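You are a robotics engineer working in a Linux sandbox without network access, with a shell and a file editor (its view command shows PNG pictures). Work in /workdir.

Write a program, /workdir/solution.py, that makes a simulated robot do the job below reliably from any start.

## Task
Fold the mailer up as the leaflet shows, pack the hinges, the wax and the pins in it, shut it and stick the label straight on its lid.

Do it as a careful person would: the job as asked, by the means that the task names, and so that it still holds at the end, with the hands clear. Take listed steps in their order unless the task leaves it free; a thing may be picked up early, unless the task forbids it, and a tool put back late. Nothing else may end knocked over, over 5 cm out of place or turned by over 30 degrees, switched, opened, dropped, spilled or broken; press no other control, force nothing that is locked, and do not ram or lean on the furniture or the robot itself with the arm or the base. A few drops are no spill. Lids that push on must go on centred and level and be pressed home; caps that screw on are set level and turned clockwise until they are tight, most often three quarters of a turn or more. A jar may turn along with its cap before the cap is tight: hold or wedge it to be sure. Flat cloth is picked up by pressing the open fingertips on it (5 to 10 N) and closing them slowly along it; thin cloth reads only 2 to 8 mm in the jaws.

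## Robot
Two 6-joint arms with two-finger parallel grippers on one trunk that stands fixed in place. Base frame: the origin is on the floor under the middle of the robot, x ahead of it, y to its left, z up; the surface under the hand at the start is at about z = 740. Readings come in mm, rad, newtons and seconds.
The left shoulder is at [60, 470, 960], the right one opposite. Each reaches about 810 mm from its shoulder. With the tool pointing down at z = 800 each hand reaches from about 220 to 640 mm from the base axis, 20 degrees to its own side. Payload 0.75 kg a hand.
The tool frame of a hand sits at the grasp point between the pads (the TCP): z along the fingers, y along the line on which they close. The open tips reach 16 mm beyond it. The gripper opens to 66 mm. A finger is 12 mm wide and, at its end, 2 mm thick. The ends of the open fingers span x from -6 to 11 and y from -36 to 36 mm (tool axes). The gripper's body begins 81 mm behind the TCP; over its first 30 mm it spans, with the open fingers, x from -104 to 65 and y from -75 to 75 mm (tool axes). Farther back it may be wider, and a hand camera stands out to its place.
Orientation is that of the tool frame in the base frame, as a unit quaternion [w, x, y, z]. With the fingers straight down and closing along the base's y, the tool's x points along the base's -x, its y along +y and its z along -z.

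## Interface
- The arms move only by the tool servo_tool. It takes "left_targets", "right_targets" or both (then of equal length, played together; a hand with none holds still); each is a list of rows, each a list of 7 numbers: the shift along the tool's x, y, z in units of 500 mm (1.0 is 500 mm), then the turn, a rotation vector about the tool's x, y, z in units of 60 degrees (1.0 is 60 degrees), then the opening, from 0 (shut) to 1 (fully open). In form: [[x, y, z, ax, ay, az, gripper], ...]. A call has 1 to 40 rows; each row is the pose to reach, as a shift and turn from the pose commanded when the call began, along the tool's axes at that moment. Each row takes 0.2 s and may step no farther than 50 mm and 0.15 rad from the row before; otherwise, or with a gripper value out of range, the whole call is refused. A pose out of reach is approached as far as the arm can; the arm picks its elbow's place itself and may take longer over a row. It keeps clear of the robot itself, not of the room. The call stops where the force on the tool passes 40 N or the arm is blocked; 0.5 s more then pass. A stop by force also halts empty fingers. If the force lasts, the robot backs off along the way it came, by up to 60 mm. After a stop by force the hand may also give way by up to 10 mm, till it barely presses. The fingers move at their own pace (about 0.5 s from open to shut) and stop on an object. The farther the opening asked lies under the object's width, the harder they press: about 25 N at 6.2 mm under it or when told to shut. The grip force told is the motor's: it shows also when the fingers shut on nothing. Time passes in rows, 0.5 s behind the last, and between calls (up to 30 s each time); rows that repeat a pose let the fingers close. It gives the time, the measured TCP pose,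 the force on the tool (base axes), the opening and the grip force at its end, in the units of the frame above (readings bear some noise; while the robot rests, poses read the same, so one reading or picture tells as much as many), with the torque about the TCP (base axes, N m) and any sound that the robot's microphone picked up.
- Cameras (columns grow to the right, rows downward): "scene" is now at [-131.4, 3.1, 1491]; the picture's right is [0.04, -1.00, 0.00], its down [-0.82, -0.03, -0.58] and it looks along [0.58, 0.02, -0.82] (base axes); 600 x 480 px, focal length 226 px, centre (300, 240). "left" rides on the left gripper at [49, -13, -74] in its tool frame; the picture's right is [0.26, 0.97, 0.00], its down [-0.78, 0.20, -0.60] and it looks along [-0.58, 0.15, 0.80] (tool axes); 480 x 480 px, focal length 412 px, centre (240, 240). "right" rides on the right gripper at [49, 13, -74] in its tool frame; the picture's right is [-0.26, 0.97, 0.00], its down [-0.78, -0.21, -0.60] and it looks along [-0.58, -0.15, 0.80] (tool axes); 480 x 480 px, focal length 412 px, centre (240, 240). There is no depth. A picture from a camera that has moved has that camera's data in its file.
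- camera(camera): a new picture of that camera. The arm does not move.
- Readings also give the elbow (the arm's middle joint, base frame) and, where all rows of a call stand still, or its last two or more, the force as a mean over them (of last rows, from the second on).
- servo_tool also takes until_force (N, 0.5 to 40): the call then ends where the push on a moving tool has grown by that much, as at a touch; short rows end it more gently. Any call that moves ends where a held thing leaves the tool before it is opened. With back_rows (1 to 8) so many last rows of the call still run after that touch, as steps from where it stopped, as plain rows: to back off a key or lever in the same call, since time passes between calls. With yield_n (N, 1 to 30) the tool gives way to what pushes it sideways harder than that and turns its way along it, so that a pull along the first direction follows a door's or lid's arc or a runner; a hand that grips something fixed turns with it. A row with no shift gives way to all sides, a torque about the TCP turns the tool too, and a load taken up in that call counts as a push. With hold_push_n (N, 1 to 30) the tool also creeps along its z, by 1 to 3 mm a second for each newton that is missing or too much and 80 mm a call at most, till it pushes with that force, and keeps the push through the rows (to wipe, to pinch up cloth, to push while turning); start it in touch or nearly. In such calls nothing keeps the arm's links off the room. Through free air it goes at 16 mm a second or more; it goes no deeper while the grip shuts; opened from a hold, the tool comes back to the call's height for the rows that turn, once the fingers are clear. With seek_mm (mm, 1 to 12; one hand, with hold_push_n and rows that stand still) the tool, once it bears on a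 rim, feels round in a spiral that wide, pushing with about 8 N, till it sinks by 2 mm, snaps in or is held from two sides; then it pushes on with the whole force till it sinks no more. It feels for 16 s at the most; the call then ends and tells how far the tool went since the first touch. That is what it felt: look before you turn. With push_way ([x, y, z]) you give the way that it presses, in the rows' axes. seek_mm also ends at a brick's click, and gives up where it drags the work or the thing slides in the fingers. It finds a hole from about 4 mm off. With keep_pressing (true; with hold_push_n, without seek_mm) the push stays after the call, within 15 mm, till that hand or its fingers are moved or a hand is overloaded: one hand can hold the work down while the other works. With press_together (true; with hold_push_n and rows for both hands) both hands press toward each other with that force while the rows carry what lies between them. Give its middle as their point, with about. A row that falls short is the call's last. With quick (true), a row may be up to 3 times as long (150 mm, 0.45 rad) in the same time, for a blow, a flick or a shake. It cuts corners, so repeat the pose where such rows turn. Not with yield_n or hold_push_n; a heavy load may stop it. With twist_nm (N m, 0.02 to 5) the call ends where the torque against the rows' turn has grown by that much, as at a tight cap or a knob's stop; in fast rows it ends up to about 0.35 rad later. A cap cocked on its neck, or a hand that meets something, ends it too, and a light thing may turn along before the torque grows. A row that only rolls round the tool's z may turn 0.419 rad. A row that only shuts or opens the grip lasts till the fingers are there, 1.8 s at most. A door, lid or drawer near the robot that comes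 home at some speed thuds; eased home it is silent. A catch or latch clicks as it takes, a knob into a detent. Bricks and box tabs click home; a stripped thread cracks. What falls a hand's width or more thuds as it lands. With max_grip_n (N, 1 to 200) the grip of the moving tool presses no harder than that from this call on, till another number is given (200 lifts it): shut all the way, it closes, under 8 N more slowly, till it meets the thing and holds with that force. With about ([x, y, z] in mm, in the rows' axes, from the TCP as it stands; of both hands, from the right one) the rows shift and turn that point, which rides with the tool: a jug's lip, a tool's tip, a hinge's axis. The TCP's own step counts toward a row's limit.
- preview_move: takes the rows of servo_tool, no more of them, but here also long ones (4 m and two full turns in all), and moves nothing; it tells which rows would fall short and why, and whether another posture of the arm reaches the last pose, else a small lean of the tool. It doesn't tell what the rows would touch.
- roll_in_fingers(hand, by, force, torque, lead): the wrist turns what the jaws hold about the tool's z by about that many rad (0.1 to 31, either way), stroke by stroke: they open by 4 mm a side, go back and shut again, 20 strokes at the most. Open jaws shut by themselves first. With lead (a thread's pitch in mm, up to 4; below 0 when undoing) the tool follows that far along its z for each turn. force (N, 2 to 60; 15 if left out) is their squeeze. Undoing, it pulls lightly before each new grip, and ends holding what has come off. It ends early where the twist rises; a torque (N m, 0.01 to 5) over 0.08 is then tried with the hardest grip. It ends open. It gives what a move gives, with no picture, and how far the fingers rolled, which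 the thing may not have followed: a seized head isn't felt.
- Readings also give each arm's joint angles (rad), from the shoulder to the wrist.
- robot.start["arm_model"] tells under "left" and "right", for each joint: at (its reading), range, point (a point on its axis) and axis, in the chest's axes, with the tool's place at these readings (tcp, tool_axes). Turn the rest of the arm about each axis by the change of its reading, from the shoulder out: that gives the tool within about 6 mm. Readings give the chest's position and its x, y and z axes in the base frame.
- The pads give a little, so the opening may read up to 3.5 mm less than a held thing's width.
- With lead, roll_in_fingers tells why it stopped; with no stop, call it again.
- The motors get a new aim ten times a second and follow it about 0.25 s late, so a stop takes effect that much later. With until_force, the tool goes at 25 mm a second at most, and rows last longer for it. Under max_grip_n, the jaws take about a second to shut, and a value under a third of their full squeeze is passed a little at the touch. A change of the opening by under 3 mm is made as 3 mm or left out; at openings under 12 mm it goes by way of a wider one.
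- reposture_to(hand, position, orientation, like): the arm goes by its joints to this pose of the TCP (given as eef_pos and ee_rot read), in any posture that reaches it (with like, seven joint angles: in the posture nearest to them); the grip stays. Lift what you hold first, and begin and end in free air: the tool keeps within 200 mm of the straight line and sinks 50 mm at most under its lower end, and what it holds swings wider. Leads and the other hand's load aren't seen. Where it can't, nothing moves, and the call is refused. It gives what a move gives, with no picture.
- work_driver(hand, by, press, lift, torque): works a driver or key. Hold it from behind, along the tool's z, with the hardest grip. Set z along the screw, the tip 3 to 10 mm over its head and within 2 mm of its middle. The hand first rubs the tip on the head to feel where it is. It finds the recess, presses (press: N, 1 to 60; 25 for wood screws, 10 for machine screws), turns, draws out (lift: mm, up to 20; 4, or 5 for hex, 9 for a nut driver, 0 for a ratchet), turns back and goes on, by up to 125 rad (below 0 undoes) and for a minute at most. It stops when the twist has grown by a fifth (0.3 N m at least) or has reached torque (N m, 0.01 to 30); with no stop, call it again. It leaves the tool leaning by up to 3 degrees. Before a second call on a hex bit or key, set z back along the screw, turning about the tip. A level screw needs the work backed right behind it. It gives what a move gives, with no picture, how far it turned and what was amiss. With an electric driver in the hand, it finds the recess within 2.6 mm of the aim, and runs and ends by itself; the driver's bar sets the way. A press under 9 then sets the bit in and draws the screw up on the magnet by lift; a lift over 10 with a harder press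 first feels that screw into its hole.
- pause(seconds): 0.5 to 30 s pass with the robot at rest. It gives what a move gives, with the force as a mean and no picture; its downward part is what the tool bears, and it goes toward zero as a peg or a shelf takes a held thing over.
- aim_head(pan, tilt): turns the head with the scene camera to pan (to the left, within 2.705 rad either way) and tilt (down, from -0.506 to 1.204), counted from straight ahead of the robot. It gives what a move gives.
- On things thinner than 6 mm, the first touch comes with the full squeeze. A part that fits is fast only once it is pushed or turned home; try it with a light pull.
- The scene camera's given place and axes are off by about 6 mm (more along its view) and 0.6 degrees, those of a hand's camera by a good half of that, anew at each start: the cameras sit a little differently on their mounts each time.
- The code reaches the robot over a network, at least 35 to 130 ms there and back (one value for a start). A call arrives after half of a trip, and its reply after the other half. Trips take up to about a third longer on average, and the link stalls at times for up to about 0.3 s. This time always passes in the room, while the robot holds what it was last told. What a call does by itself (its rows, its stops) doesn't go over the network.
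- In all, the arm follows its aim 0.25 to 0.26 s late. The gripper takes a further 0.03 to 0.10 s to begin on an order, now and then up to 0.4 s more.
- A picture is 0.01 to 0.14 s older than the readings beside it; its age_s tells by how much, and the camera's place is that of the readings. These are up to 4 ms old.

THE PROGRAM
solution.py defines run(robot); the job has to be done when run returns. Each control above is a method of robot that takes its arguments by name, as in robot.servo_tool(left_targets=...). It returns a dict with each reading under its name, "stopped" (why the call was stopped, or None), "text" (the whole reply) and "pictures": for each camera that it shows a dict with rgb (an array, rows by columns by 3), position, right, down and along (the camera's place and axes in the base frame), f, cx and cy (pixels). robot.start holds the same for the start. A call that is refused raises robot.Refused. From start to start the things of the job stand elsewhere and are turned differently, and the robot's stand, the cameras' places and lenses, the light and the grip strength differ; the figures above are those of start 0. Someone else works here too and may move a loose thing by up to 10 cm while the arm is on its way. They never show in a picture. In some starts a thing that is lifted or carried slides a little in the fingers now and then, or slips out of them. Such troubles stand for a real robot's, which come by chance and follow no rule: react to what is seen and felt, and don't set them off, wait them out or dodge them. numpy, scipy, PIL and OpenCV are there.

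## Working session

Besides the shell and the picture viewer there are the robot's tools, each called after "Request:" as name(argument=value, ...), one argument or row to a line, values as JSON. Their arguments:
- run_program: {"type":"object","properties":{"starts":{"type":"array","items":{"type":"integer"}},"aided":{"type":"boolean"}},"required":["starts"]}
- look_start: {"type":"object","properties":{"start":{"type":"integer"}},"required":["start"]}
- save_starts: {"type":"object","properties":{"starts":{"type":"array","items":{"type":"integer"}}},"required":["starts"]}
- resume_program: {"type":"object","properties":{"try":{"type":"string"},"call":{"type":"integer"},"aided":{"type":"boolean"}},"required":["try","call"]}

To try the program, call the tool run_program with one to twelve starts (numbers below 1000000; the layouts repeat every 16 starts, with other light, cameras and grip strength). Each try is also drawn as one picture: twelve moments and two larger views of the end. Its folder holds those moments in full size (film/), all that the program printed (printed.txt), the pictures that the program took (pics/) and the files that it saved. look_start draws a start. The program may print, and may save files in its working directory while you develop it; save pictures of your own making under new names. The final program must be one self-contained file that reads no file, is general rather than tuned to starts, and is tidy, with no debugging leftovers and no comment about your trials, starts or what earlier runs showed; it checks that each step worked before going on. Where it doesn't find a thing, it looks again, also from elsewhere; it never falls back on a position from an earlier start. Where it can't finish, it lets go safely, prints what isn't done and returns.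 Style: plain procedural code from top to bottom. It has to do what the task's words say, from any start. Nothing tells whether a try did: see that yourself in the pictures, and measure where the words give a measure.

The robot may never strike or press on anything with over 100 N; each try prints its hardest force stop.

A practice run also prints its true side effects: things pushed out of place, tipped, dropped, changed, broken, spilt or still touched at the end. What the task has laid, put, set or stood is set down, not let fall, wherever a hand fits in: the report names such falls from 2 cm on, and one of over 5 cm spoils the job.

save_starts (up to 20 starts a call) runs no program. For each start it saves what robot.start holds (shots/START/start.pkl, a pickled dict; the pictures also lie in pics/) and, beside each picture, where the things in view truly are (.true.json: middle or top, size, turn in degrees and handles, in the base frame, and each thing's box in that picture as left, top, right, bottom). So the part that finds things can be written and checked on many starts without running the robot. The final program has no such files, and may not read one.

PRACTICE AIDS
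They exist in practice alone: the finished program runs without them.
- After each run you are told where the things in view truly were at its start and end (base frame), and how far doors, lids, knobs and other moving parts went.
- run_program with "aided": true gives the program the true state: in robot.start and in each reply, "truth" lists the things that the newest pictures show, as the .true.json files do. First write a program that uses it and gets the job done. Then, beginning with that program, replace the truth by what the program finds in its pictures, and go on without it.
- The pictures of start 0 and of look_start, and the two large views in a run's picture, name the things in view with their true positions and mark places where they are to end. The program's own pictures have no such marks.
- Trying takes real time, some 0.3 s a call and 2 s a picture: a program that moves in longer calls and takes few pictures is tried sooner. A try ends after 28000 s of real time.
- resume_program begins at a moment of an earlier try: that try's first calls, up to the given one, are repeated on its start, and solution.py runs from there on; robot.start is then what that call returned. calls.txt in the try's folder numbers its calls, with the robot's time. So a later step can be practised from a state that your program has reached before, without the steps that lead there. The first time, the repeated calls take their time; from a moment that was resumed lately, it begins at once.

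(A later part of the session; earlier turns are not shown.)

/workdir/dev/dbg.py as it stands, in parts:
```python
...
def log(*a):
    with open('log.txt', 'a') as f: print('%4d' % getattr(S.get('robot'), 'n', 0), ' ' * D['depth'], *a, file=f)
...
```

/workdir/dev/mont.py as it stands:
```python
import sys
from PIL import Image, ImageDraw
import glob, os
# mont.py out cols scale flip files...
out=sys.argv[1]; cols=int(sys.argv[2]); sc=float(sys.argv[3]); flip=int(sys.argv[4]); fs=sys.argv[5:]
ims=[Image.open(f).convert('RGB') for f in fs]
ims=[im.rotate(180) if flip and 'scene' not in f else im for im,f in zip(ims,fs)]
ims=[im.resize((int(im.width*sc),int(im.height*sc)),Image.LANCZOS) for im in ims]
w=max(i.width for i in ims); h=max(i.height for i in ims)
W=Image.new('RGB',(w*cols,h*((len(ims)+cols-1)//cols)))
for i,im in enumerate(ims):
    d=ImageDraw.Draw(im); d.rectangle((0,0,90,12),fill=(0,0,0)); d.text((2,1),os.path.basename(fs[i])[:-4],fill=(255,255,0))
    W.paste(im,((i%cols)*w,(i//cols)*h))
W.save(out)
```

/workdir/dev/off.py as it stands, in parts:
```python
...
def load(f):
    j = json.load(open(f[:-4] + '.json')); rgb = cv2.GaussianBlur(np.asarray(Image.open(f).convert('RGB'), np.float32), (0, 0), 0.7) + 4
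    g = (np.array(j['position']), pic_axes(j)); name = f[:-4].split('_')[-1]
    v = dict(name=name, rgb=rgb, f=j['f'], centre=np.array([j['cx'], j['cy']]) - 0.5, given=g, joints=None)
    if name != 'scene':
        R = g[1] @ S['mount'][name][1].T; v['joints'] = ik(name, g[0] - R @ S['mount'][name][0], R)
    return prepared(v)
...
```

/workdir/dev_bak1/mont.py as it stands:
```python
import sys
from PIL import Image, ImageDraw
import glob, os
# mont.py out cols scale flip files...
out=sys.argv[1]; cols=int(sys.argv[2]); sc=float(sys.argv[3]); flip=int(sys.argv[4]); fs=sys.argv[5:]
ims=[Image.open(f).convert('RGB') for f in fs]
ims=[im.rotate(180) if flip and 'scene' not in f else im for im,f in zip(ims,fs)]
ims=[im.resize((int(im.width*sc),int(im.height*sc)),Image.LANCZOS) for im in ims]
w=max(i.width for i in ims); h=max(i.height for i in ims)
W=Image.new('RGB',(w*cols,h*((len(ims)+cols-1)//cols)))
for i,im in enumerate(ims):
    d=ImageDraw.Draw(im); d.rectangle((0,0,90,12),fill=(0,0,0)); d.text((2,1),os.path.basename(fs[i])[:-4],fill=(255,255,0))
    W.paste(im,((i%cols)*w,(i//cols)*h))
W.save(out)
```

```bash
cd /workdir; for s in 34 42 44; do python dev/sm.py "114_start$s" PACK TUCK_IN by,X,route,item | cut -c1-400 | sed 's/\[ /[/g' | grep -v "out of reach" | head -30; done;  python dev/sm.py "114_start4[24]" TUCK_IN 9999 by,X,route | cut -c1-300
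```

```text
== 114_start34 
872 PACK wax item wax [500.3 643.4] 20 (array([-6.7, -0.6]), 0, [740.0, 760.0], 0) shift wax 0.00 0.00 [397.4 143.9 767.5] item wax [393.1 143.9] 20 (array([-5.9, -0.1]), 0, [743.0, 763.0], 0) [0.1 4.3] 
896 PACK hinges item hinges [571.8 580.2] 26 (array([-7.2, -0.8]), 0, [740.0, 766.0], 0) shift hinges 0.31 0.02 [397.9 98.9 773.5] item hinges [396.6 99.9] 26 (array([-6.4, -0.1]), 0, [743.0, 769.0], 0) [-43.9 1.2] 
921 PACK pins item pins [398.3 643.9] 24 (array([-6.7, -0.1]), 0, [740.0, 764.0], 0) shift pins 0.00 0.00 [399.7 189.9 770.9] item? pins 3.0 item pins [392. 189.3] 24 (array([-6. , -0.7]), 1, [743.0, 767.0], 0) [45.5 4.9] =(404 144 91) 
946 FOLD_WING wing-, wing+ route 12 [380. -30. 60.] jl10/12>380,0,75 =(388 -1 75) route 2 [380. -15. 60.] jl2/2>380,-15,60 =(382 -14 61) by left 0.66 Sl5N[-3 2 -2] (382 -14 61) w-120 Sl2N[-1 1 0] (382 -13 60) w-161 =(382 -13 60) w-95 
1054 FOLD_WING wing+ route 24 [395. -75. -127.5] jr17/24>395,-75,-180 =(404 -81 178) route 8 [395. -75. -127.5] jr8/8>395,-75,-128 =(399 -74 -128) by right 0.45 Sr1N[0 1 1] (399 -74 -128) tu14 w+121 Sr1N[0 0 1] (399 -74 -128) w+159 =(399 -74 -128) w+94 
1149 FOLD_TUCK tuck route 22 [410. -30. 37.5] jr20/22>410,-45,22 =(416 -49 22) route 3 [395. -15. 45.] jl3/3>395,-15,45 =(400 -19 44) by right 0.50 Sr3N[0 0 -1] (400 -21 44) li-40 tu109 Sr2N[1 -3 1] (403 -22 44) li18 tu56 =(404 -22 44) li4 tu60
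== 114_start42 
1010 PACK wax item wax [368.9 530.1] 20 (array([-1.1, -1.9]), 0, [740.0, 760.0], 0) route 10 [395. 135. 150.] jr10/10>395,135,150 =(390 129 149) li-34 shift wax 0.00 0.00 [390.6 132.4 765.9] item wax [385.4 126.5] 20 (array([-1.6, -1.5]), 0, [743.0, 763.0], 0) [1.4 2.4] 
1047 PACK hinges item hinges [633.4 499.5] 26 (array([-0.6, -1.5]), 0, [740.0, 766.0], 0) shift hinges 0.91 0.12 [428. 107.3 772.9] item hinges [426.4 104. ] 26 (array([-1.6, -2. ]), 1, [743.0, 769.0], 0) [-45.3 0.9] 
1074 PACK pins item pins [399.9 639.9] 24 (array([-0.1, -2.1]), 0, [740.0, 764.0], 0) shift pins 0.00 0.09 [350.9 155.8 769.9] item? pins 3.0 item pins [344.9 150.9] 24 (array([-1.1, -1.1]), 1, [743.0, 767.0], 0) [48.7 2. ] =(388 132 150) 
1098 FOLD_WING wing-, wing+ by right 0.75 Sr0N[-1 0 0] (388 132 150) w+120 Sr2N[2 -2 2] (388 132 150) w+158 =(388 132 150) li-39 w+94 
1159 FOLD_WING wing- by right 0.79 Sr0N[-3 0 1] (388 132 150) li-35 w-120 Sr2N[2 0 0] (388 132 150) w-162 =(388 132 150) w-93 
1216 FOLD_TUCK tuck route 24 [395. 15. -37.5] jl19/24>395,15,-75 =(395 17 -75) route 2 [380. 30. -60.] by left 0.84 Sl2N[-1 2 1] (397 19 -76) tu105 Sl2N[0 -1 -2] (394 18 -75) li21 tu52 =(394 18 -75) li4 tu57
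== 114_start44 
847 PACK wax item wax [351.5 666.3] 20 (array([-3.5, -1.7]), 0, [740.0, 760.0], 0) shift wax 0.00 0.00 [387.6 172.9 766.9] item? wax 91.9 item? wax 91.1 item? wax 59.1 item? wax 91.0 item? wax 50.3 item? wax 62.3 item? wax 19.9 item? wax 29.3 item? wax 12.1 item? wax 100.1 item? wax 88.8 item? wax 89.5 item? wax 39.8 item? wax 28.7 item? wax 92.4 item? wax inf item? wax 17.6 item? wax 18.0 item? w
948 PACK hinges item hinges [402.2 554.9] 26 (array([-3.8, -1.1]), 0, [740.0, 766.0], 0) shift hinges 0.19 0.00 [387.2 127.9 772.9] item hinges [382.6 128.3] 26 (array([-4.4, -0.7]), 0, [743.0, 769.0], 0) [-44.6 1.9] 
970 PACK pins item pins [469.7 663.2] 24 (array([-4.3, -0.8]), 0, [740.0, 764.0], 0) shift pins 0.00 0.00 [388. 218.9 770.9] ! row 8 (left hand): the held thing left the tool ['heard: thud'] item pins [489.1 573.4] 24 (array([-3.9, -1.6]), 0, [740.0, 764.0], 0) =(389 173 90) shift pins 0.00 0.00 [387.3 218.5 770.9] item pins [382.8 219.6] 24 (array([-4.2, -0.4]), 0, [743.0, 767.0], 0) [47.1 1.7] =
1017 FOLD_WING wing-, wing+ route 18 [365. 15. -45.] jl18/18>365,15,-45 =(368 13 -46) by left 0.43 Sl1N[0 -1 1] (368 13 -46) w-119 Sl0N[-1 0 0] (368 13 -46) w-156 =(367 11 -46) w-92 
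1092 FOLD_WING wing+ route 14 [365. -30. -135.] jr14/14>365,-30,-135 =(368 -31 -135) by right 0.34 Sr1N[0 -1 0] (368 -30 -135) w+120 Sr0N[1 0 -1] (368 -30 -135) w+158 =(368 -30 -135) w+93 
1164 FOLD_TUCK tuck route 24 [380. -30. 45.] jr21/24>380,-30,22 =(384 -32 22) route 7 [350. 30. -30.] jr7/7>350,30,-30 
1198 UNSEEN r  -8. 9. -24.  (354 =(354 25 -30) by left 0.65 Sl2N[0 2 -1] (355 26 -30) tu107 Sl2N[0 -2 0] (353 23 -30) li19 tu54 =(353 23 -30) li5 tu54
== 114_start42 
1277 TUCK_IN lid by right 0.76 Sr0N[1 1 1] (394 18 -75) li47 tu64 Sl16N[-3 5 1] (394 18 -76) li86 tu45 =(388 20 -74) li52 tu52 
1356 TUCK_IN lid by right 0.40 Sr0N[1 -1 -1] (388 20 -74) Sl4N[-2 2 2] (386 17 -73) li86 =(381 21 -73) 
1434 TUCK_IN lid by right 0.39 Sr0N[0 -1 0] (381 21 -73) Sl14N[-1 3 2] (378 17 -71) li86 tu45 =(373 23 -71) 
1516 BACK_OUT 
1520 END (373 23 -71) front:91 ba
== 114_start44 
1247 TUCK_IN lid by right 0.68 Sr0N[0 1 3] (353 23 -30) li46 tu62 Sl8N[2 1 2] (355 22 -28) li86 tu47 =(355 22 -28) li51 
1323 TUCK_IN lid by right 0.64 Sr0N[0 1 -1] (355 22 -28) ! row 3 (left hand):  50 N  [] X together row 3 (left hand):  50 N X stroke row 3 (left hand):  50 N X tuck_in row 3 (left hand):  50 N 
1373 BACK_OUT =(360 20 -28) tu61 
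1387 TUCK_IN lid by right 0.60 Sr0N[0 0 0] (360 20 -28) Sl12N[5 2 9] (361 15 -26) li77 tu100 =(361 16 -26) li77 tu100 
1453 BACK_OUT 
1455 END (361 16 -26) front:89 ba
```

```bash
cd /workdir; for s in 42 44; do python dev/sm.py "114_start$s" TUCK_IN 9999 w,by,X,nl | cut -c1-200 | sed 's/\[ /[/g; s/ w-9. w+9.//; s/ g0\/.. / /' | grep -v "out of reach" | head -42; done
```

```text
== 114_start42 
1277 TUCK_IN lid 
1277 by right 0.76 
1285 w t r [1 32 167] [1 1 -2] F [-8 9 1] l [-59 99 129] [0 2 -4] F [0 -1 1] g66/0 | [-1 3] 1 lid6 tuck57 
1287 w t r [2 2 158] [2 0 0] F [-6 7 1] l [-59 99 129] [0 2 -4] F [0 1 1] g66/0 | [-1 3] 1 lid20 tuck57 
1289 w t r [2 -22 142] [2 1 1] F [-5 5 1] l [-59 99 129] [0 2 -4] F [-1 1 1] g66/0 | [-1 3] 1 lid33 tuck59 
1291 w t r [1 -42 119] [1 1 1] F [-1 1 3] l [-59 99 129] [0 2 -4] F [1 2 1] g66/0 | [-1 3] 1 lid47 tuck64 
1292 Sr0N[1 1 1] (394 18 -75) li47 tu64 
1294 w m r [1 -43 118] [1 0 0] F [-1 0 3] l [-3 42 76] [-1 1 0] F [-5 -5 2] g66/0 | [-1 3] 1 lid47 tuck64 
1299 w m r [1 -43 117] [1 0 0] F [-1 0 2] l [4 39 69] [0 4 1] F [-4 -5 2] g66/0 | [-1 3] 1 lid48 tuck64 
1301 w m r [1 -64 112] [1 0 -1] F [-5 3 -2] l [4 39 70] [0 4 2] F [-5 -3 3] g66/0 | [-1 2] 1 lid47 tuck61 
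1303 w t r [0 -54 97] [0 -1 2] F [1 -1 4] l [5 38 70] [1 3 2] F [-4 -3 2] g66/0 | [-1 2] 1 lid48 tuck84 
1305 w t r [-1 -50 90] [-1 -3 0] F [5 -5 2] l [5 38 69] [1 3 1] F [-3 -2 4] g66/0 | [-2 4] 0 lid50 tuck92 
1307 w t r [-3 -44 86] [-3 -4 0] F [5 -6 3] l [4 39 69] [0 4 1] F [2 3 2] g66/0 | [-3 6] 0 lid51 tuck99 
1309 w t r [-4 -43 86] [-4 -3 -1] F [4 -6 3] l [3 38 68] [-1 3 0] F [-1 -1 2] g66/0 | [-3 7] 0 lid51 tuck99 
1311 w t r [-4 -43 86] [-4 -3 -1] F [4 -6 2] l [2 38 69] [-2 3 1] F [0 1 3] g66/0 | [-3 7] 0 lid51 tuck100 
1313 w t r [-4 -42 86] [-4 -1 -1] F [1 -5 3] l [3 38 69] [-1 3 1] F [1 4 3] g66/0 | [-3 7] 0 lid51 tuck101 
1315 w t r [-2 -41 86] [-2 -1 0] F [2 -4 2] l [3 38 69] [-1 3 1] F [2 3 2] g66/0 | [-3 7] 0 lid51 tuck101 
1317 w t r [0 -43 76] [0 0 0] F [-1 -2 2] l [2 35 67] [-2 3 1] F [7 8 -2] g66/0 | [-3 7] 0 lid58 tuck101 
1319 w t r [2 -45 69] [2 2 0] F [0 -3 2] l [2 35 66] [-2 4 2] F [4 7 1] g66/0 | [-3 7] 0 lid62 tuck101 
1321 w t r [3 -47 62] [3 3 0] F [-1 -1 3] l [3 37 69] [-1 8 8] F [1 6 5] g66/0 | [-3 7] 0 lid62 tuck101 
1323 w t r [3 -47 62] [3 2 0] F [0 -2 1] l [4 36 68] [-1 8 7] F [-5 3 15] g66/0 | [-2 7] 0 lid62 tuck100 
1325 w t r [3 -48 61] [3 1 -2] F [2 -1 2] l [3 36 68] [-1 8 7] F [-6 3 17] g66/0 | [-2 7] 0 lid62 tuck100 
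1327 w t r [3 -49 60] [3 0 -2] F [1 -3 2] l [3 36 68] [-1 8 7] F [-7 2 19] g66/0 | [-2 7] 0 lid62 tuck99 
1329 w t r [2 -49 61] [2 1 -2] F [3 -3 2] l [3 36 68] [-1 8 7] F [-7 4 19] g66/0 | [-2 7] 0 lid62 tuck99 
1331 w t r [1 -82 84] [1 -1 -2] F [-5 3 -4] l [3 37 68] [-1 8 7] F [1 1 20] g66/0 | [-2 7] 0 lid63 tuck97 
1333 w t r [1 -82 84] [1 -1 -2] F [-5 3 -4] l [3 38 73] [-1 12 16] F [3 3 16] g66/0 | [-2 7] 0 lid63 tuck96 
1335 w t r [1 -82 84] [1 -1 -2] F [-4 2 -4] l [-1 30 49] [-5 4 -8] F [3 5 17] g66/0 | [-3 4] 0 lid86 tuck45 
1337 w t r [1 -82 84] [1 -1 -2] F [-3 2 -4] l [0 31 53] [-5 6 1] F [-1 5 13] g66/0 | [-3 4] 0 lid86 tuck45 
1339 w t r [1 -82 85] [1 -1 -1] F [-4 2 -4] l [1 30 54] [-3 5 1] F [-3 3 12] g66/0 | [-2 3] 0 lid86 tuck45 
1341 w t r [1 -82 85] [1 -1 -1] F [-2 1 -4] l [1 30 53] [-3 5 1] F [-6 3 13] g66/0 | [-2 3] 0 lid86 tuck45 
1343 w t r [1 -82 85] [1 -1 -1] F [-3 1 -4] l [1 30 53] [-3 5 1] F [-6 3 12] g66/0 | [-2 3] 0 lid86 tuck45 
1345 w t r [1 -82 85] [1 -1 -1] F [-3 2 -2] l [1 30 53] [-3 5 1] F [-6 3 10] g66/0 | [-2 3] 0 lid86 tuck45 
1346 Sl16N[-3 5 1] (394 18 -76) li86 tu45 
1348 w m r [2 -83 85] [2 -1 -1] F [-3 2 -3] l [-13 31 75] [0 1 -1] F [7 3 -2] g66/0 | [-5 -3] 2 lid65 tuck47 
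1356 =(388 20 -74) li52 tu52 
1356 TUCK_IN lid 
1356 by right 0.40 
1364 w t r [1 -44 120] [1 -1 0] F [-1 0 2] l [-61 99 130] [-2 1 -3] F [0 -1 1] g66/0 | [0 3] 0 lid52 tuck52 
1366 w t r [1 -44 120] [1 -1 0] F [0 0 2] l [-61 99 130] [-2 1 -3] F [0 0 1] g66/0 | [0 3] 0 lid52 tuck52 
1368 w t r [1 -44 120] [1 -1 0] F [0 0 2] l [-61 99 130] [-2 1 -3] F [-1 -1 1] g66/0 | [0 3] 0 lid52 tuck52 
1370 w t r [1 -44 119] [1 -1 -1] F [-1 1 0] l [-61 99 130] [-2 1 -3] F [0 0 1] g66/0 | [0 3] 0 lid52 tuck52 
== 114_start44 
1247 TUCK_IN lid 
1247 by right 0.68 
1255 w t r [0 30 168] [0 0 -1] F [1 10 1] l [-2 110 141] [-2 1 -4] F [0 -1 1] g66/0 | [3 3] 0 lid6 tuck55 
1257 w t r [0 2 159] [0 0 0] F [1 9 0] l [-2 110 141] [-2 1 -4] F [1 0 0] g66/0 | [3 3] 0 lid20 tuck55 
1259 w t r [0 -23 143] [0 1 1] F [1 7 0] l [-2 110 141] [-2 1 -4] F [2 1 0] g66/0 | [3 3] 0 lid32 tuck58 
1261 w t r [0 -42 121] [0 1 3] F [1 6 -1] l [-2 110 140] [-2 1 -5] F [1 0 0] g66/0 | [3 3] 0 lid46 tuck62 
1262 Sr0N[0 1 3] (353 23 -30) li46 tu62 
1264 w m r [0 -43 121] [0 1 3] F [1 6 0] l [0 41 75] [0 0 1] F [-4 0 2] g66/0 | [3 3] 0 lid46 tuck62 
1269 w m r [1 -43 121] [1 0 3] F [0 4 -2] l [3 35 70] [3 2 4] F [-4 2 4] g66/0 | [3 3] 0 lid47 tuck61 
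1271 w m r [1 -63 114] [1 0 -1] F [1 6 -3] l [3 35 69] [3 2 3] F [-4 1 4] g66/0 | [3 3] 0 lid48 tuck61 
1273 w t r [0 -54 94] [0 0 0] F [0 -1 4] l [3 33 68] [3 0 2] F [-3 1 2] g66/0 | [4 4] 0 lid50 tuck86 
1275 w t r [0 -49 88] [0 -2 -2] F [-1 -6 4] l [2 33 67] [2 0 1] F [-4 1 3] g66/0 | [5 5] 0 lid52 tuck95 
1277 w t r [0 -42 85] [0 -2 -1] F [-1 -7 3] l [2 36 67] [2 3 1] F [-4 2 3] g66/0 | [4 8] 1 lid53 tuck104 
1279 w t r [0 -41 86] [0 -1 -1] F [-1 -7 2] l [2 36 66] [2 3 0] F [1 1 3] g66/0 | [4 8] 1 lid53 tuck105 
1281 w t r [0 -41 86] [0 -1 -1] F [0 -8 3] l [1 36 66] [1 3 0] F [-2 2 2] g66/0 | [4 8] 1 lid53 tuck105 
1283 w t r [0 -41 86] [0 0 -1] F [0 -8 2] l [1 36 66] [1 3 0] F [3 3 3] g66/0 | [4 8] 1 lid53 tuck105 
1285 w t r [0 -40 86] [0 0 -1] F [0 -7 3] l [1 36 66] [1 3 0] F [0 3 2] g66/0 | [4 8] 1 lid53 tuck105 
1287 w t r [0 -44 75] [0 0 -1] F [0 -2 3] l [1 34 64] [1 4 1] F [0 3 -2] g66/0 | [4 8] 1 lid59 tuck104 
1289 w t r [0 -46 68] [0 0 -1] F [0 -2 3] l [1 33 64] [1 5 3] F [-1 4 0] g66/0 | [5 9] 1 lid62 tuck102 
1291 w t r [0 -50 61] [0 -1 -1] F [0 -2 3] l [5 32 68] [5 5 9] F [-4 6 7] g66/0 | [7 8] 1 lid62 tuck101 
1293 w t r [0 -50 61] [0 -1 -1] F [0 -2 3] l [5 32 67] [5 5 9] F [-8 11 20] g66/0 | [7 8] 1 lid62 tuck101 
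1295 w t r [0 -50 61] [0 -1 -2] F [0 -3 1] l [5 32 67] [5 5 9] F [-2 9 25] g66/0 | [7 8] 1 lid62 tuck100 
1297 w t r [-1 -50 61] [-1 -1 -1] F [1 -2 2] l [5 32 67] [5 5 9] F [0 8 23] g66/0 | [7 8] 1 lid62 tuck100 
1299 w t r [-1 -50 61] [-1 -1 -1] F [0 -2 2] l [5 32 67] [5 5 9] F [-3 8 22] g66/0 | [7 8] 1 lid62 tuck100 
1301 w t r [14 -78 86] [0 0 0] F [0 5 -4] l [5 33 67] [5 5 9] F [-4 3 25] g66/0 | [7 8] 1 lid64 tuck95 
1303 w t r [15 -79 86] [1 -1 0] F [0 5 -5] l [-2 30 49] [-2 5 -5] F [-5 1 8] g66/0 | [2 8] 1 lid85 tuck54 
1305 w t r [15 -79 86] [1 -1 0] F [0 4 -4] l [-2 30 49] [-2 5 -5] F [-4 2 4] g66/0 | [2 8] 1 lid85 tuck54 
1307 w t r [15 -79 86] [1 -1 0] F [1 4 -3] l [2 25 52] [2 1 2] F [-7 3 12] g66/0 | [6 4] 2 lid86 tuck50 
1309 w t r [14 -79 86] [1 -1 0] F [0 2 -4] l [2 25 52] [2 1 2] F [-5 4 11] g66/0 | [6 4] 2 lid86 tuck50 
1311 w t r [15 -79 86] [1 -1 0] F [0 3 -3] l [2 25 51] [2 1 2] F [1 2 14] g66/0 | [6 4] 2 lid86 tuck47 
1313 w t r [14 -79 86] [1 -1 0] F [1 3 -3] l [2 25 51] [2 1 2] F [-1 1 12] g66/0 | [6 4] 2 lid86 tuck47 
1314 Sl8N[2 1 2] (355 22 -28) li86 tu47 
1316 w m r [14 -80 86] [1 -1 0] F [1 2 -2] l [0 32 79] [0 2 0] F [1 0 -3] g66/0 | [6 4] 2 lid62 tuck52 
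1323 =(355 22 -28) li51 
1323 TUCK_IN lid 
1323 by right 0.64 
1327 w t r [0 -44 119] [0 0 -1] F [-1 -4 1] l [-1 111 144] [-1 2 -1] F [4 -1 -2] g66/0 | [4 3] 1 lid51 tuck53 
1329 w t r [0 -43 119] [0 0 -1] F [0 -4 2] l [-1 111 144] [-1 2 0] F [5 -1 -2] g66/0 | [4 3] 1 lid51 tuck53 
1331 w t r [0 -43 119] [0 0 -1] F [0 -3 1] l [-1 111 145] [-1 2 0] F [5 -1 -2] g66/0 | [4 3] 1 lid51 tuck53 
1333 w t r [0 -43 119] [0 1 -1] F [-2 -3 2] l [-1 111 145] [-1 2 0] F [4 0 -1] g66/0 | [4 3] 1 lid51 tuck53 
1334 Sr0N[0 1 -1] (355 22 -28) 
```

```bash
cd /workdir; cat dev/j3.py; cat > dev/j5.py <<'E'
import sys, glob, gzip, pickle, numpy as np
np.set_printoptions(precision=1, suppress=True, linewidth=200)
for run in sys.argv[1:]:
    fs = sorted(glob.glob('/workdir/runs/%s/mark_*.pkl' % run), key=lambda f: int(f.split('_')[-1][:-4]))
    print(run)
    for f in fs:
        n, s, m = pickle.load(gzip.open(f, 'rb'))
        if n < 850: continue
        T, age = s['T'], s['age']
        a, b = (np.array(T['mailer %s wall top' % k]['centre'][:2]) for k in ('left', 'right'))
        c = (a + b) / 2; yaw = np.arctan2(*(b - a)[::-1]); M = np.array([[np.cos(yaw), np.sin(yaw)], [-np.sin(yaw), np.cos(yaw)]])
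        print(n, age['mailer left wall top'], *[(k[0], age[k], M @ (np.array(T[k]['centre'][:2]) - c), round((T[k]['yaw'] - np.degrees(yaw)) % 180), T[k]['foot_top_z']) for k in ('hinges', 'wax', 'pins')])
E
python dev/j5.py 114_start34 114_start44 114_start42 | sed 's/array//g; s/[()]//g'
```

```text
exec(open('/workdir/dev/off.py').read())
import sys
for run_, n in (('113_start19', 552), ('113_start31', 552)):
    restore(NoRobot, run_, n)
    print(state(S['box']))
    ears = ['front ear+']
    path = route([ear_job(e) for e in ears], [[square_ways()], roll_job('-'), roll_job('+')], ())
    path = np.vstack([here(), path[1:]])
    print(path * [1, 1, 57.3])
    np.set_printoptions(precision=2)
    for kind, hands, strains in slide_holds(path):
        if strains[:3].min() < 1.3: print(kind, list(hands), strains)
    print([job_strain(ear_job(e), here()) for e in ears])
114_start34
872 872 'h', 872, [ 436.1, -176.8], 138, [740.0, 766.0] 'w', 872, [ 499.5, -105.1], 90, [740.0, 760.0] 'p', 872, [500. ,  -3.1], 90, [740.0, 764.0]
896 896 'h', 896, [ 436.1, -176.8], 138, [740.0, 766.0] 'w', 896, [0. , 5.5], 90, [743.0, 763.0] 'p', 896, [500. ,  -3.1], 90, [740.0, 764.0]
921 921 'h', 921, [-44. ,   1.5], 89, [743.0, 769.0] 'w', 921, [1.1, 5. ], 89, [743.0, 763.0] 'p', 921, [500. ,  -6.3], 89, [740.0, 764.0]
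946 946 'h', 946, [-44. ,   1.5], 89, [743.0, 769.0] 'w', 946, [0.1, 5. ], 89, [743.0, 763.0] 'p', 946, [46.1,  5.5], 89, [743.0, 767.0]
1054 1054 'h', 1054, [-44.1,  -3.8], 92, [743.0, 769.0] 'w', 1054, [1.6, 3.2], 92, [743.0, 763.0] 'p', 1054, [48.4,  6.3], 92, [743.0, 767.0]
1149 1149 'h', 1149, [-57.1,   2. ], 86, [743.0, 769.0] 'w', 1149, [-6.8, -0.3], 80, [743.0, 763.0] 'p', 1149, [ 43.9, -11.1], 80, [743.0, 767.0]
1234 1234 'h', 1234, [-60.5,   2.5], 84, [743.0, 769.0] 'w', 1233, [-9.5, -4. ], 77, [743.0, 763.0] 'p', 1233, [ 39.5, -18.3], 76, [743.0, 767.0]
1319 1319 'h', 1319, [-60.2,  -1.8], 87, [743.0, 769.0] 'w', 1233, [-7.4,  5.4], 94, [743.0, 763.0] 'p', 1233, [43.6,  6.7], 93, [743.0, 767.0]
1335 1335 'h', 1335, [-59.5,  -2. ], 87, [743.0, 769.0] 'w', 1233, [-7.6,  6. ], 95, [743.0, 763.0] 'p', 1233, [43.3,  7.7], 94, [743.0, 767.0]
1377 1377 'h', 1377, [-59.,  -2.], 88, [743.0, 769.0] 'w', 1233, [-5.1,  3.4], 97, [743.0, 763.0] 'p', 1233, [45.8,  6.9], 96, [743.0, 767.0]
1392 1392 'h', 1392, [-59.9,  -1.6], 88, [743.0, 769.0] 'w', 1233, [-6. ,  3.8], 97, [743.0, 763.0] 'p', 1233, [44.9,  7.3], 96, [743.0, 767.0]
1441 1441 'h', 1441, [-58.3,  -1.8], 88, [743.0, 769.0] 'w', 1233, [-8.3,  1.1], 96, [743.0, 763.0] 'p', 1233, [42.6,  3.7], 95, [743.0, 767.0]
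1456 1456 'h', 1456, [-58.3,  -1.8], 88, [743.0, 769.0] 'w', 1233, [-8.3,  1.1], 96, [743.0, 763.0] 'p', 1233, [42.6,  3.7], 95, [743.0, 767.0]
114_start44
948 948 'h', 948, [382.6, -14.5], 4, [740.0, 766.0] 'w', 948, [0.5, 3.5], 90, [743.0, 763.0] 'p', 948, [490.9, -81.9], 90, [740.0, 764.0]
970 970 'h', 970, [-44.5,   2.3], 90, [743.0, 769.0] 'w', 970, [1.5, 3.5], 90, [743.0, 763.0] 'p', 970, [490.9, -81.9], 90, [740.0, 764.0]
1017 1017 'h', 1017, [-44.5,   2.3], 90, [743.0, 769.0] 'w', 1017, [0.5, 3.5], 90, [743.0, 763.0] 'p', 1017, [46.5,  2.7], 90, [743.0, 767.0]
1092 1092 'h', 1092, [-44.9,   1.6], 90, [743.0, 769.0] 'w', 1092, [1. , 3.2], 90, [743.0, 763.0] 'p', 1092, [46.3,  2.6], 90, [743.0, 767.0]
1164 1164 'h', 1164, [-49.1,  -6.2], 87, [743.0, 769.0] 'w', 1164, [3.9, 4.6], 87, [743.0, 763.0] 'p', 1164, [58.3,  4.1], 84, [743.0, 767.0]
1247 1247 'h', 1247, [-51.4,  -5.9], 88, [743.0, 769.0] 'w', 1247, [3.2, 3.5], 87, [743.0, 763.0] 'p', 1247, [57.9,  2.7], 84, [743.0, 767.0]
1323 1323 'h', 1323, [-51.4,  -7. ], 89, [743.0, 769.0] 'w', 1323, [2.4, 3. ], 87, [743.0, 763.0] 'p', 1323, [58.3,  2.7], 84, [743.0, 767.0]
1373 1373 'h', 1373, [-52. ,  -6.6], 88, [743.0, 769.0] 'w', 1373, [2.8, 3.2], 87, [743.0, 763.0] 'p', 1373, [58.3,  3.2], 84, [743.0, 767.0]
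1387 1387 'h', 1387, [-52. ,  -6.6], 88, [743.0, 769.0] 'w', 1387, [2.8, 3.2], 87, [743.0, 763.0] 'p', 1387, [58.3,  3.2], 84, [743.0, 767.0]
1453 1453 'h', 1453, [-53. ,  -5.8], 88, [743.0, 769.0] 'w', 1453, [2.5, 4. ], 88, [743.0, 763.0] 'p', 1453, [58.8,  3.1], 84, [743.0, 767.0]
114_start42
951 951 'h', 951, [ 519.2, -186.5], 8, [740.0, 766.0] 'w', 951, [510.4,  79.2], 124, [740.0, 760.0] 'p', 951, [623.7,  65.9], 99, [740.0, 764.0]
1010 1010 'h', 1010, [ 535.9, -176.7], 8, [740.0, 766.0] 'w', 1010, [523.5,  88.9], 124, [740.0, 760.0] 'p', 1010, [636.9,  77.2], 99, [740.0, 764.0]
1047 1047 'h', 1047, [ -20.9, -444. ], 120, [740.0, 766.0] 'w', 1047, [1.8, 2.8], 90, [743.0, 763.0] 'p', 1047, [ 252.3, -446.2], 31, [740.0, 764.0]
1074 1074 'h', 1074, [-44.7,   0.9], 90, [743.0, 769.0] 'w', 1074, [3.2, 2.5], 90, [743.0, 763.0] 'p', 1074, [ 252.3, -446.2], 31, [740.0, 764.0]
1098 1098 'h', 1098, [-45.1,   1.2], 90, [743.0, 769.0] 'w', 1098, [-2.7,  3.7], 89, [743.0, 763.0] 'p', 1098, [45.7,  3.8], 90, [743.0, 767.0]
1159 1159 'h', 1159, [-44.8,  -0.1], 90, [743.0, 769.0] 'w', 1159, [-2. ,  3.5], 89, [743.0, 763.0] 'p', 1159, [46.5,  1.1], 91, [743.0, 767.0]
1216 1216 'h', 1216, [-44.3,  -0.9], 90, [743.0, 769.0] 'w', 1216, [-2. ,  3.5], 89, [743.0, 763.0] 'p', 1216, [46.1, -0.3], 91, [743.0, 767.0]
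1277 1277 'h', 1277, [-45.1,  -2.7], 90, [743.0, 769.0] 'w', 1277, [-2.4,  2.7], 89, [743.0, 763.0] 'p', 1277, [46.3, -0.7], 90, [743.0, 767.0]
1356 1356 'h', 1355, [-46.3,  -2.2], 91, [743.0, 769.0] 'w', 1290, [1.3, 8.5], 89, [743.0, 763.0] 'p', 1290, [50.2,  5.3], 90, [743.0, 767.0]
1434 1434 'h', 1434, [-46.8,  -2.4], 90, [743.0, 769.0] 'w', 1434, [-3.2,  3.1], 89, [743.0, 763.0] 'p', 1434, [46.2,  0.4], 91, [743.0, 767.0]
1516 1516 'h', 1515, [-47.,  -1.], 90, [743.0, 769.0] 'w', 1513, [-2. ,  3.4], 89, [743.0, 763.0] 'p', 1513, [47.9,  0.7], 91, [743.0, 767.0]
```

```bash
cd /workdir; ls pics dev | head -120; grep -l -i leaflet dev/*.py | head
```

```text
dev:
base0.py
c1.py
c2.py
c3.pkl
c3.py
c4.py
c5.py
c6.py
c7.py
c8.py
c9.py
cal1.py
cals.pkl
clr.py
crop.py
dbg.py
e1.py
ed.py
err0.py
err1.py
err2.py
f1.py
f2.py
f3.py
f4.py
f5.py
f6.py
f7.py
fit0.py
fits.pkl
g.sh
geo.py
hd.sh
i1.py
i2.py
i3.py
i4.py
i5.py
j1.py
j2.py
j3.py
j4.py
j5.py
kin.py
lg.sh
mark_123.pkl
mk.sh
mont.py
off.py
old_p3.txt
p1_kin.py
p2_move.py
p3_model.py
p4_see.py
p5_plan.py
p6_jobs.py
p7_look.py
p8_fold.py
p91_label.py
p99_run.py
p9_pack.py
rl.py
s1.txt
s2.txt
sim.py
sm.py
stiff.py
t0.py
t1.py
top.py
v1.py
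v2.py
v3.py
v4.py
v5.py
v6.py
v7.py
v8.py
why.py

pics:
```

```bash
cd /workdir; cat dev/off.py; ls runs | head -30; for r in runs/00*; do echo $r $(ls $r/pics 2>/dev/null | wc -l); done | head -20; ls runs/114_start36/pics | wc -l;  ls runs/114_start36/pics | head
```

```text
import pickle, sys, time, json, glob
exec(open('/workdir/solution.py').read())
from PIL import Image
class Fake:
    Refused = KeyboardInterrupt
    def __init__(s, n): s.start = pickle.load(open(f'/workdir/shots/{n}/start.pkl', 'rb')); s.pics = s.start['pictures']
    def camera(s, camera): return dict(s.start, pictures=s.pics)
def true_things(n): return {t['name']: t for c in ('left', 'right', 'scene') for t in json.load(open(f'/workdir/shots/{n}/pics/000_{c}.true.json'))['things']}
def fake_heights(n):
    begin(Fake(n)); T = S['T'] = true_things(n); m = T['mailer']
    S['box'] = dict({k: 0.0 for k in PANELS}, x=m['centre'][0], y=m['centre'][1], yaw=np.radians(m['yaw']))
    view = look('scene'); map_things(view); H = np.zeros(MAP_X.shape, np.float32)
    def put(c, size, yaw, h):
        P = np.array([(a * size[0] / 2, b * size[1] / 2, 0) for a, b in ((1, 1), (1, -1), (-1, -1), (-1, 1))]) @ rot_z(np.radians(yaw)).T + [c[0], c[1], 0]
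        cv2.fillPoly(H, [np.round(cells(P)).astype(np.int32)], h)
    table, card = table_and_card(view)
    for k in ('hinges', 'wax', 'pins'): put(T[k]['centre'], T[k]['size'], T[k]['yaw'], T[k]['size'][2])
    L = T['label']; d = rot_z(np.radians(L['yaw']))[:, 1]
    put(L['centre'] + 48 * d, (120, 118), L['yaw'], 76); put(L['centre'], (90, 70), L['yaw'], 76)
    white = cv2.morphologyEx(((from_above(view, view['light']) > 140) & ~table & ~card & (MAP_X > 560) & (H == 0) & (np.abs(MAP_Y - 100) < 420)).astype(np.uint8), cv2.MORPH_OPEN, np.ones((3, 3)))
    k, lab, st, _ = cv2.connectedComponentsWithStats(white)
    for i in range(1, k):
        if st[i, 4] > 600:
            hull = cv2.convexHull(np.argwhere(lab == i)[:, ::-1].astype(np.int32)); cv2.fillPoly(H, [hull], 300)
            x0 = MAP_X[lab == i].min()
            if x0 < 800: H[(MAP_X > x0 + 10) & (MAP_Y > -50) & (MAP_Y < 300)] = 300
    S['heights'] = cv2.dilate(H, disk(2))
    return view
def draw(im, box, col):
    for k, sh in SHAPES.items():
        R, p = placed(k, box); cv2.polylines(im, [np.round(cells(np.c_[sh, np.zeros(len(sh))] @ R.T + p)).astype(np.int32)], True, col, 1)
def montage(tiles, cols=4, name='m.png'):
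    while len(tiles) % cols: tiles.append(0 * tiles[0])
    Image.fromarray(np.vstack([np.hstack(tiles[i:i + cols]) for i in range(0, len(tiles), cols)])).save('/workdir/' + name)
def load(f):
    j = json.load(open(f[:-4] + '.json')); rgb = cv2.GaussianBlur(np.asarray(Image.open(f).convert('RGB'), np.float32), (0, 0), 0.7) + 4
    g = (np.array(j['position']), pic_axes(j)); name = f[:-4].split('_')[-1]
    v = dict(name=name, rgb=rgb, f=j['f'], centre=np.array([j['cx'], j['cy']]) - 0.5, given=g, joints=None)
    if name != 'scene':
        R = g[1] @ S['mount'][name][1].T; v['joints'] = ik(name, g[0] - R @ S['mount'][name][0], R)
    return prepared(v)
def overlay(v, box, col=(255, 0, 0), im=None):
    im = np.ascontiguousarray(v['rgb'].clip(0, 255).astype(np.uint8)) if im is None else im
    for k, sh in SHAPES.items():
        R, p = placed(k, box); cv2.polylines(im, [np.round(project(v, np.c_[sh, np.zeros(len(sh))] @ R.T + p).clip(-3000, 3000) * 16).astype(np.int32)], True, col, 1, cv2.LINE_AA, 4)
    return im
class NoRobot: start = None; Refused = KeyboardInterrupt
def log(*a): print(*a)
002_start4
003_start0
004_start4
005_start4
006_start4
007_start13
007_start4
007_start7
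008_start7
009_start7
010_start7
011_start7
012_start7
013_start7
014_start7
015_start7
016_start7
017_start7
018_start7
019_start7
020_start7
021_start7
022_start13
023_start13
024_start13
025_start7
026_start7
027_start7
028_start1
028_start6
runs/002_start4 6
runs/003_start0 36
runs/004_start4 34
runs/005_start4 30
runs/006_start4 28
runs/007_start13 96
runs/007_start4 96
runs/007_start7 96
runs/008_start7 6
runs/009_start7 16
690
000_left.json
000_left.png
000_right.json
000_right.png
000_scene.json
000_scene.png
009_scene.json
009_scene.png
012_left.json
012_left.png
```

```bash
cd /workdir; ls runs/002_start4/pics runs/003_start0/pics runs/004_start4/pics | grep png | tr '\n' ' '; grep -il "leaflet" runs/00*/solution.py; python dev/mont.py m.png 6 0.4 0 runs/003_start0/pics/*.png
```

```text
000_left.png 000_right.png 000_scene.png 000_left.png 000_right.png 000_scene.png 004_scene.png 006_left.png 008_left.png 011_left.png 013_left.png 015_left.png 017_left.png 020_left.png 022_left.png 026_left.png 028_left.png 030_left.png 032_left.png 035_right.png 037_right.png 000_left.png 000_right.png 000_scene.png 007_left.png 010_left.png 012_left.png 015_left.png 017_left.png 018_right.png 019_scene.png 022_left.png 024_left.png 027_left.png 029_left.png 032_left.png 033_right.png 034_scene.png 
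```

View /workdir/m.png

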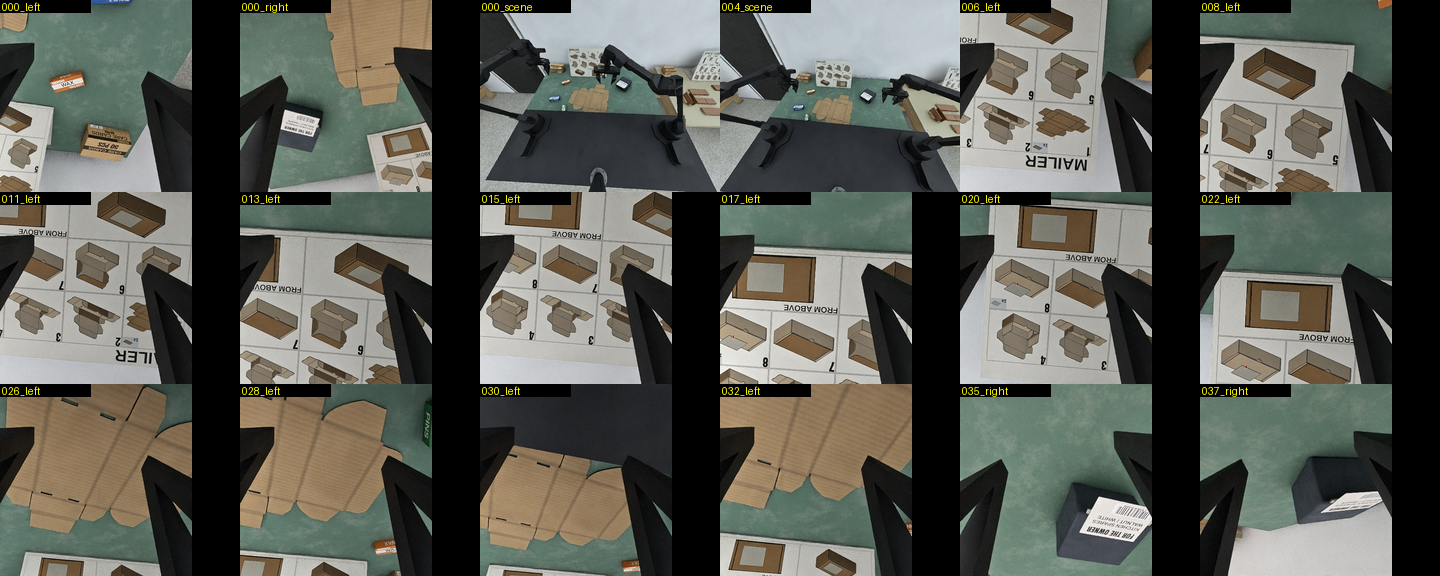

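```bash
cd /workdir; python dev/mont.py m.png 3 1 1 runs/003_start0/pics/00[6]_left.png runs/003_start0/pics/01[15]_left.png
```

```text
(no output)
```

View /workdir/m.png

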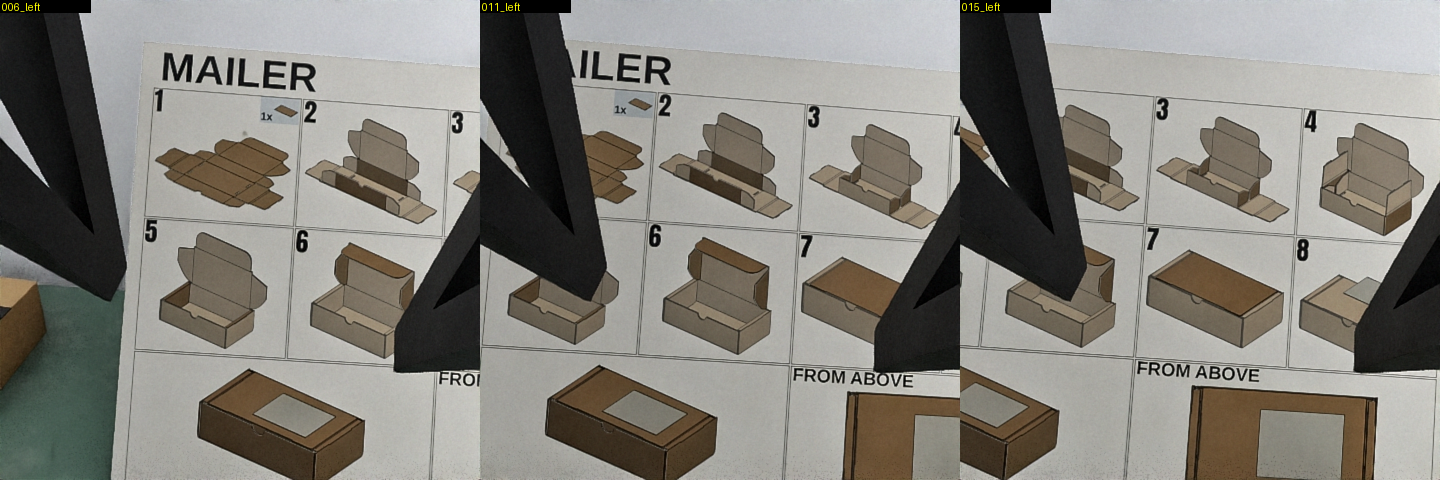

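```bash
cd /workdir; cat > dev/pn.py <<'E'
import sys, re, glob
for r in sorted(glob.glob('/workdir/runs/' + sys.argv[1])):
    L = [re.sub(' +', ' ', l.strip()) for l in open(r + '/log.txt')]
    out = []
    for i, l in enumerate(L):
        if 'PINCH_UP' in l:
            flaps = re.findall(r"'(.*?)'", l); by = stop = res = ''
            for m in L[i + 1:]:
                if ' by ' in m: by = m.split(' by ')[1].replace('left ', 'L').replace('right ', 'R'); n = m.split()[0]
                if by and ' ! ' in m: stop += ' !' + str(int(m.split()[0]) - int(n)) + re.sub(r'.*(row \d+).*?( \d+ N|left the tool|short by).*', r' \1\2', m)
                if by and ('seen' in m or 'UNSEEN' in m):
                    res = ' '.join(re.findall(r'\b(?:%s)[:?]-?\d+' % '|'.join({'tuck': 'tuck', 'front': 'front', 'inner-': 'i-', 'inner+': r'i\+'}[f] for f in flaps), m)); break
            out.append('%s@%s %s%s => %s' % ('/'.join(flaps), n, by, stop, res or 'FLAT'))
    print(r.split('/')[-1][4:], ' | '.join(out))
E
python dev/pn.py '11[34]_*'
```

```text
start16 tuck@187 L0.55 => tuck:20 | front@283 L0.35 => front:16 | inner-/inner+@346 R0.48 => i+:16 | inner-@386 L0.33 => i-:19
start18 tuck@187 L0.57 => tuck:22 | front@245 R0.91 => front:16 | inner-/inner+@336 R0.47 => i+:18 | inner-@373 L0.39 => i-:18
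start19 tuck@189 L0.43 => tuck:21 | front@281 L0.27 => front:7 | front@297 L0.27 => front:18 | inner-/inner+@366 L0.29 => i+:17 | inner-@402 R0.34 => i-:18
start25 tuck@132 L0.82 => tuck:21 | front@270 L0.37 !6 row 12left the tool => front:6 | front@285 L0.36 !8 row 2 40 N => front:18 | inner-/inner+@422 L0.39 => i+:18 | inner-@458 R0.38 => i-:18
start27 tuck@165 L0.55 => tuck:21 | front@258 L0.35 => front:17 | inner-/inner+@324 L0.32 => i+:17 | inner-@370 L0.32 => i-:18
start28 tuck@194 L0.70 => tuck:20 | front@258 R0.69 => front:13 | inner-/inner+@361 R0.79 => i+:16 | inner-@380 L0.93 => i-:16
start31 tuck@196 L0.59 => tuck:22 | front@285 L0.30 => front:19 | inner-/inner+@351 L0.31 => i+:4 | inner-/inner+@367 L0.43 => i+:21 | inner-@403 R0.40 => i-:16
start5 tuck@194 L0.41 => tuck:21 | front@286 L0.37 => front:10 | inner-/inner+@390 R0.50 => i+:17 | inner-@427 L0.71 => i-:16
start7 tuck@215 L0.39 => tuck:22 | front@307 L0.35 => front:7 | front@321 L0.36 => front:21 | inner-/inner+@382 R0.47 => i+:18 | inner-@421 L0.33 => i-:17
start8 tuck@236 L0.44 => tuck:22 | front@374 L0.48 => FLAT | front@390 L0.44 => FLAT | front@406 L0.39 => FLAT | front@423 L0.35 => FLAT
start32 tuck@180 L0.44 => tuck:21 | front@274 L0.33 => front:6 | front@290 L0.37 => front:18 | inner-/inner+@451 L0.46 => i+:18 | inner-@485 R0.34 => i-:18
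start33 tuck@164 L0.61 => tuck:21 | front@219 R0.83 => front:16 | inner-/inner+@388 R0.74 => i+:15 | inner-@407 L0.80 => i-:14
start34 tuck@194 L0.70 => tuck:19 | front@255 R0.75 => front:18 | inner-/inner+@441 R0.48 => i+:18 | inner-@478 L0.40 => i-:18
start35 tuck@201 L0.36 => tuck:20 | front@319 L0.26 => FLAT | front@335 L0.31 !9 row 12 40 N => front:8 | front@353 L0.39 => front:21 | inner-/inner+@559 L0.73 => i-:16 | inner+@578 R0.80 !2 row 12 40 N => FLAT | inner+@591 R0.80 !5 row 1 49 N => FLAT | inner+@605 R0.80 !3 row 1 40 N => FLAT
start36 tuck@217 L0.48 => tuck:21 | front@305 L0.35 => front:17 | inner-/inner+@372 R0.72 => i+:14 | inner-@393 L0.78 => i-:16
start37 tuck@196 L0.41 => tuck:22 | front@285 L0.41 => front:5 | front@301 L0.42 => front:20
start38 tuck@235 L0.61 => FLAT | tuck@251 L0.59 => FLAT | tuck@267 L0.56 => FLAT
start39 tuck@241 L0.35 => tuck:22 | front@337 L0.35 => front:10
start41 tuck@135 L0.81 => tuck:21 | front@278 L0.35 => front:11
start42 tuck@147 L0.44 => tuck:20 | front@291 L0.43 !9 row 12left the tool => front:6 | front@309 L0.42 => front:18 | inner-/inner+@472 L0.36 => i+:18 | inner-@522 R0.33 => i-:18
start44 tuck@191 L0.74 => tuck:20 | front@254 R0.64 => front:17 | inner-/inner+@449 R0.74 => i+:16 | inner-@470 L0.82 => i-:16
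start47 tuck@169 L0.90 !11 row 2 42 N => tuck:20 | front@265 L0.84 => front:4 | front@281 L0.84 => front:5 | front@300 L0.88 => front:5
```

```bash
cd /workdir; sed -n 274,288p runs/114_start32/calls.txt | cut -c1-260; grep -n -A3 'PINCH_UP' runs/114_start38/log.txt | cut -c1-170; grep  -B1 -A3 "PINCH_UP \['front" runs/114_start{32,35,37,47,39,41,36}/log.txt -h | grep seen | cut -c1-170
```

```text
274 700.2 s camera
275 706.7 s servo_tool
276 707.4 s servo_tool
277 708.2 s servo_tool
278 709.0 s servo_tool
279 710.5 s servo_tool
280 711.5 s servo_tool
281 713.0 s servo_tool
282 718.6 s servo_tool
283 721.6 s servo_tool
284 722.6 s pause
285 723.8 s servo_tool
286 725.3 s servo_tool
287 729.1 s servo_tool
288 729.2 s camera
26: 184   PINCH_UP ['tuck'] t=408
27- 187    route 17 [380.   15.   22.5]
28- 187    slide pins 11 l r 13/17 [380.   45.   -7.5]
29- 205      end [-10.  -3.  -1.] [ -1.  -5. -16.] [-1.  0.  2.] [ 4. -6. -1.] [  1.  -1. -10.] [1. 4. 8.]
--
37: 251   PINCH_UP ['tuck'] t=619
38- 251    by left 0.59
39- 267   seen l [-5.6 -2.8 -0.4] [0.8, 0.8] (394 14 20)  
40: 267   PINCH_UP ['tuck'] t=656
41- 267    by left 0.56
42- 283   seen l [-5.  -2.8  0.1] [0.8, 0.8] (392 9 18)  
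43- 283   X fold_back a flap would not lift off the table
 290   seen l [ 0.7  0.5 -0.6] [0.8, 0.7] (363 70 -164) front:6 back:84 lid:-32 tuck:20 be-:-23 be+:-23 
 306   seen l [ 0.2  0.6 -0.1] [0.8, 0.8] (366 65 -165) front:18 back:79 lid:-33 tuck:20 be-:-20 be+:-21 
 335   seen l [ 1.5 -4.4 -0.6] [0.8, 0.8] (349 90 -157) back:89 lid:-40 tuck:21 be-:-40 be+:-40 
 353   seen l [ 0.8 -3.9 -0.2] [0.8, 0.7] (353 84 -157) front:8 back:88 lid:-40 tuck:21 be-?-40 be+:-40 
 369   seen l [ 0.6 -4.5 -0.5] [0.7, 0.7] (361 83 -153) front:21 back:79 lid:-42 tuck:21 be-:-38 be+:-37 
 301   seen l [-8.  -2.8 -0.3] [0.8, 0.7] (401 86 -164) front:5 back:82 lid:-31 tuck:21 be-:-21 be+:-21 
 317   seen l [-8.  -2.5  0.1] [0.8, 0.7] (403 82 -164) front:20 back:82 lid:-31 tuck:21 be-:-21 be+:-21 
 281   seen l [-5.2 -2.2 -0.2] [0.7, 0.7] (369 48 -3) front:4 back:89 lid:-38 tuck:18 be-:-40 be+:-40 
 300   seen r [-3.8  0.4 -0.4] [0.8, 0.6] (369 51 -4) front:5 back:88 lid:-38 tuck:18 be-:-40 be+:-40 
 318   seen l [-5.6 -2.9 -0.2] [0.8, 0.7] (370 53 -5) front:5 back:88 lid:-38 tuck:18 be-:-40 be+:-40 
```

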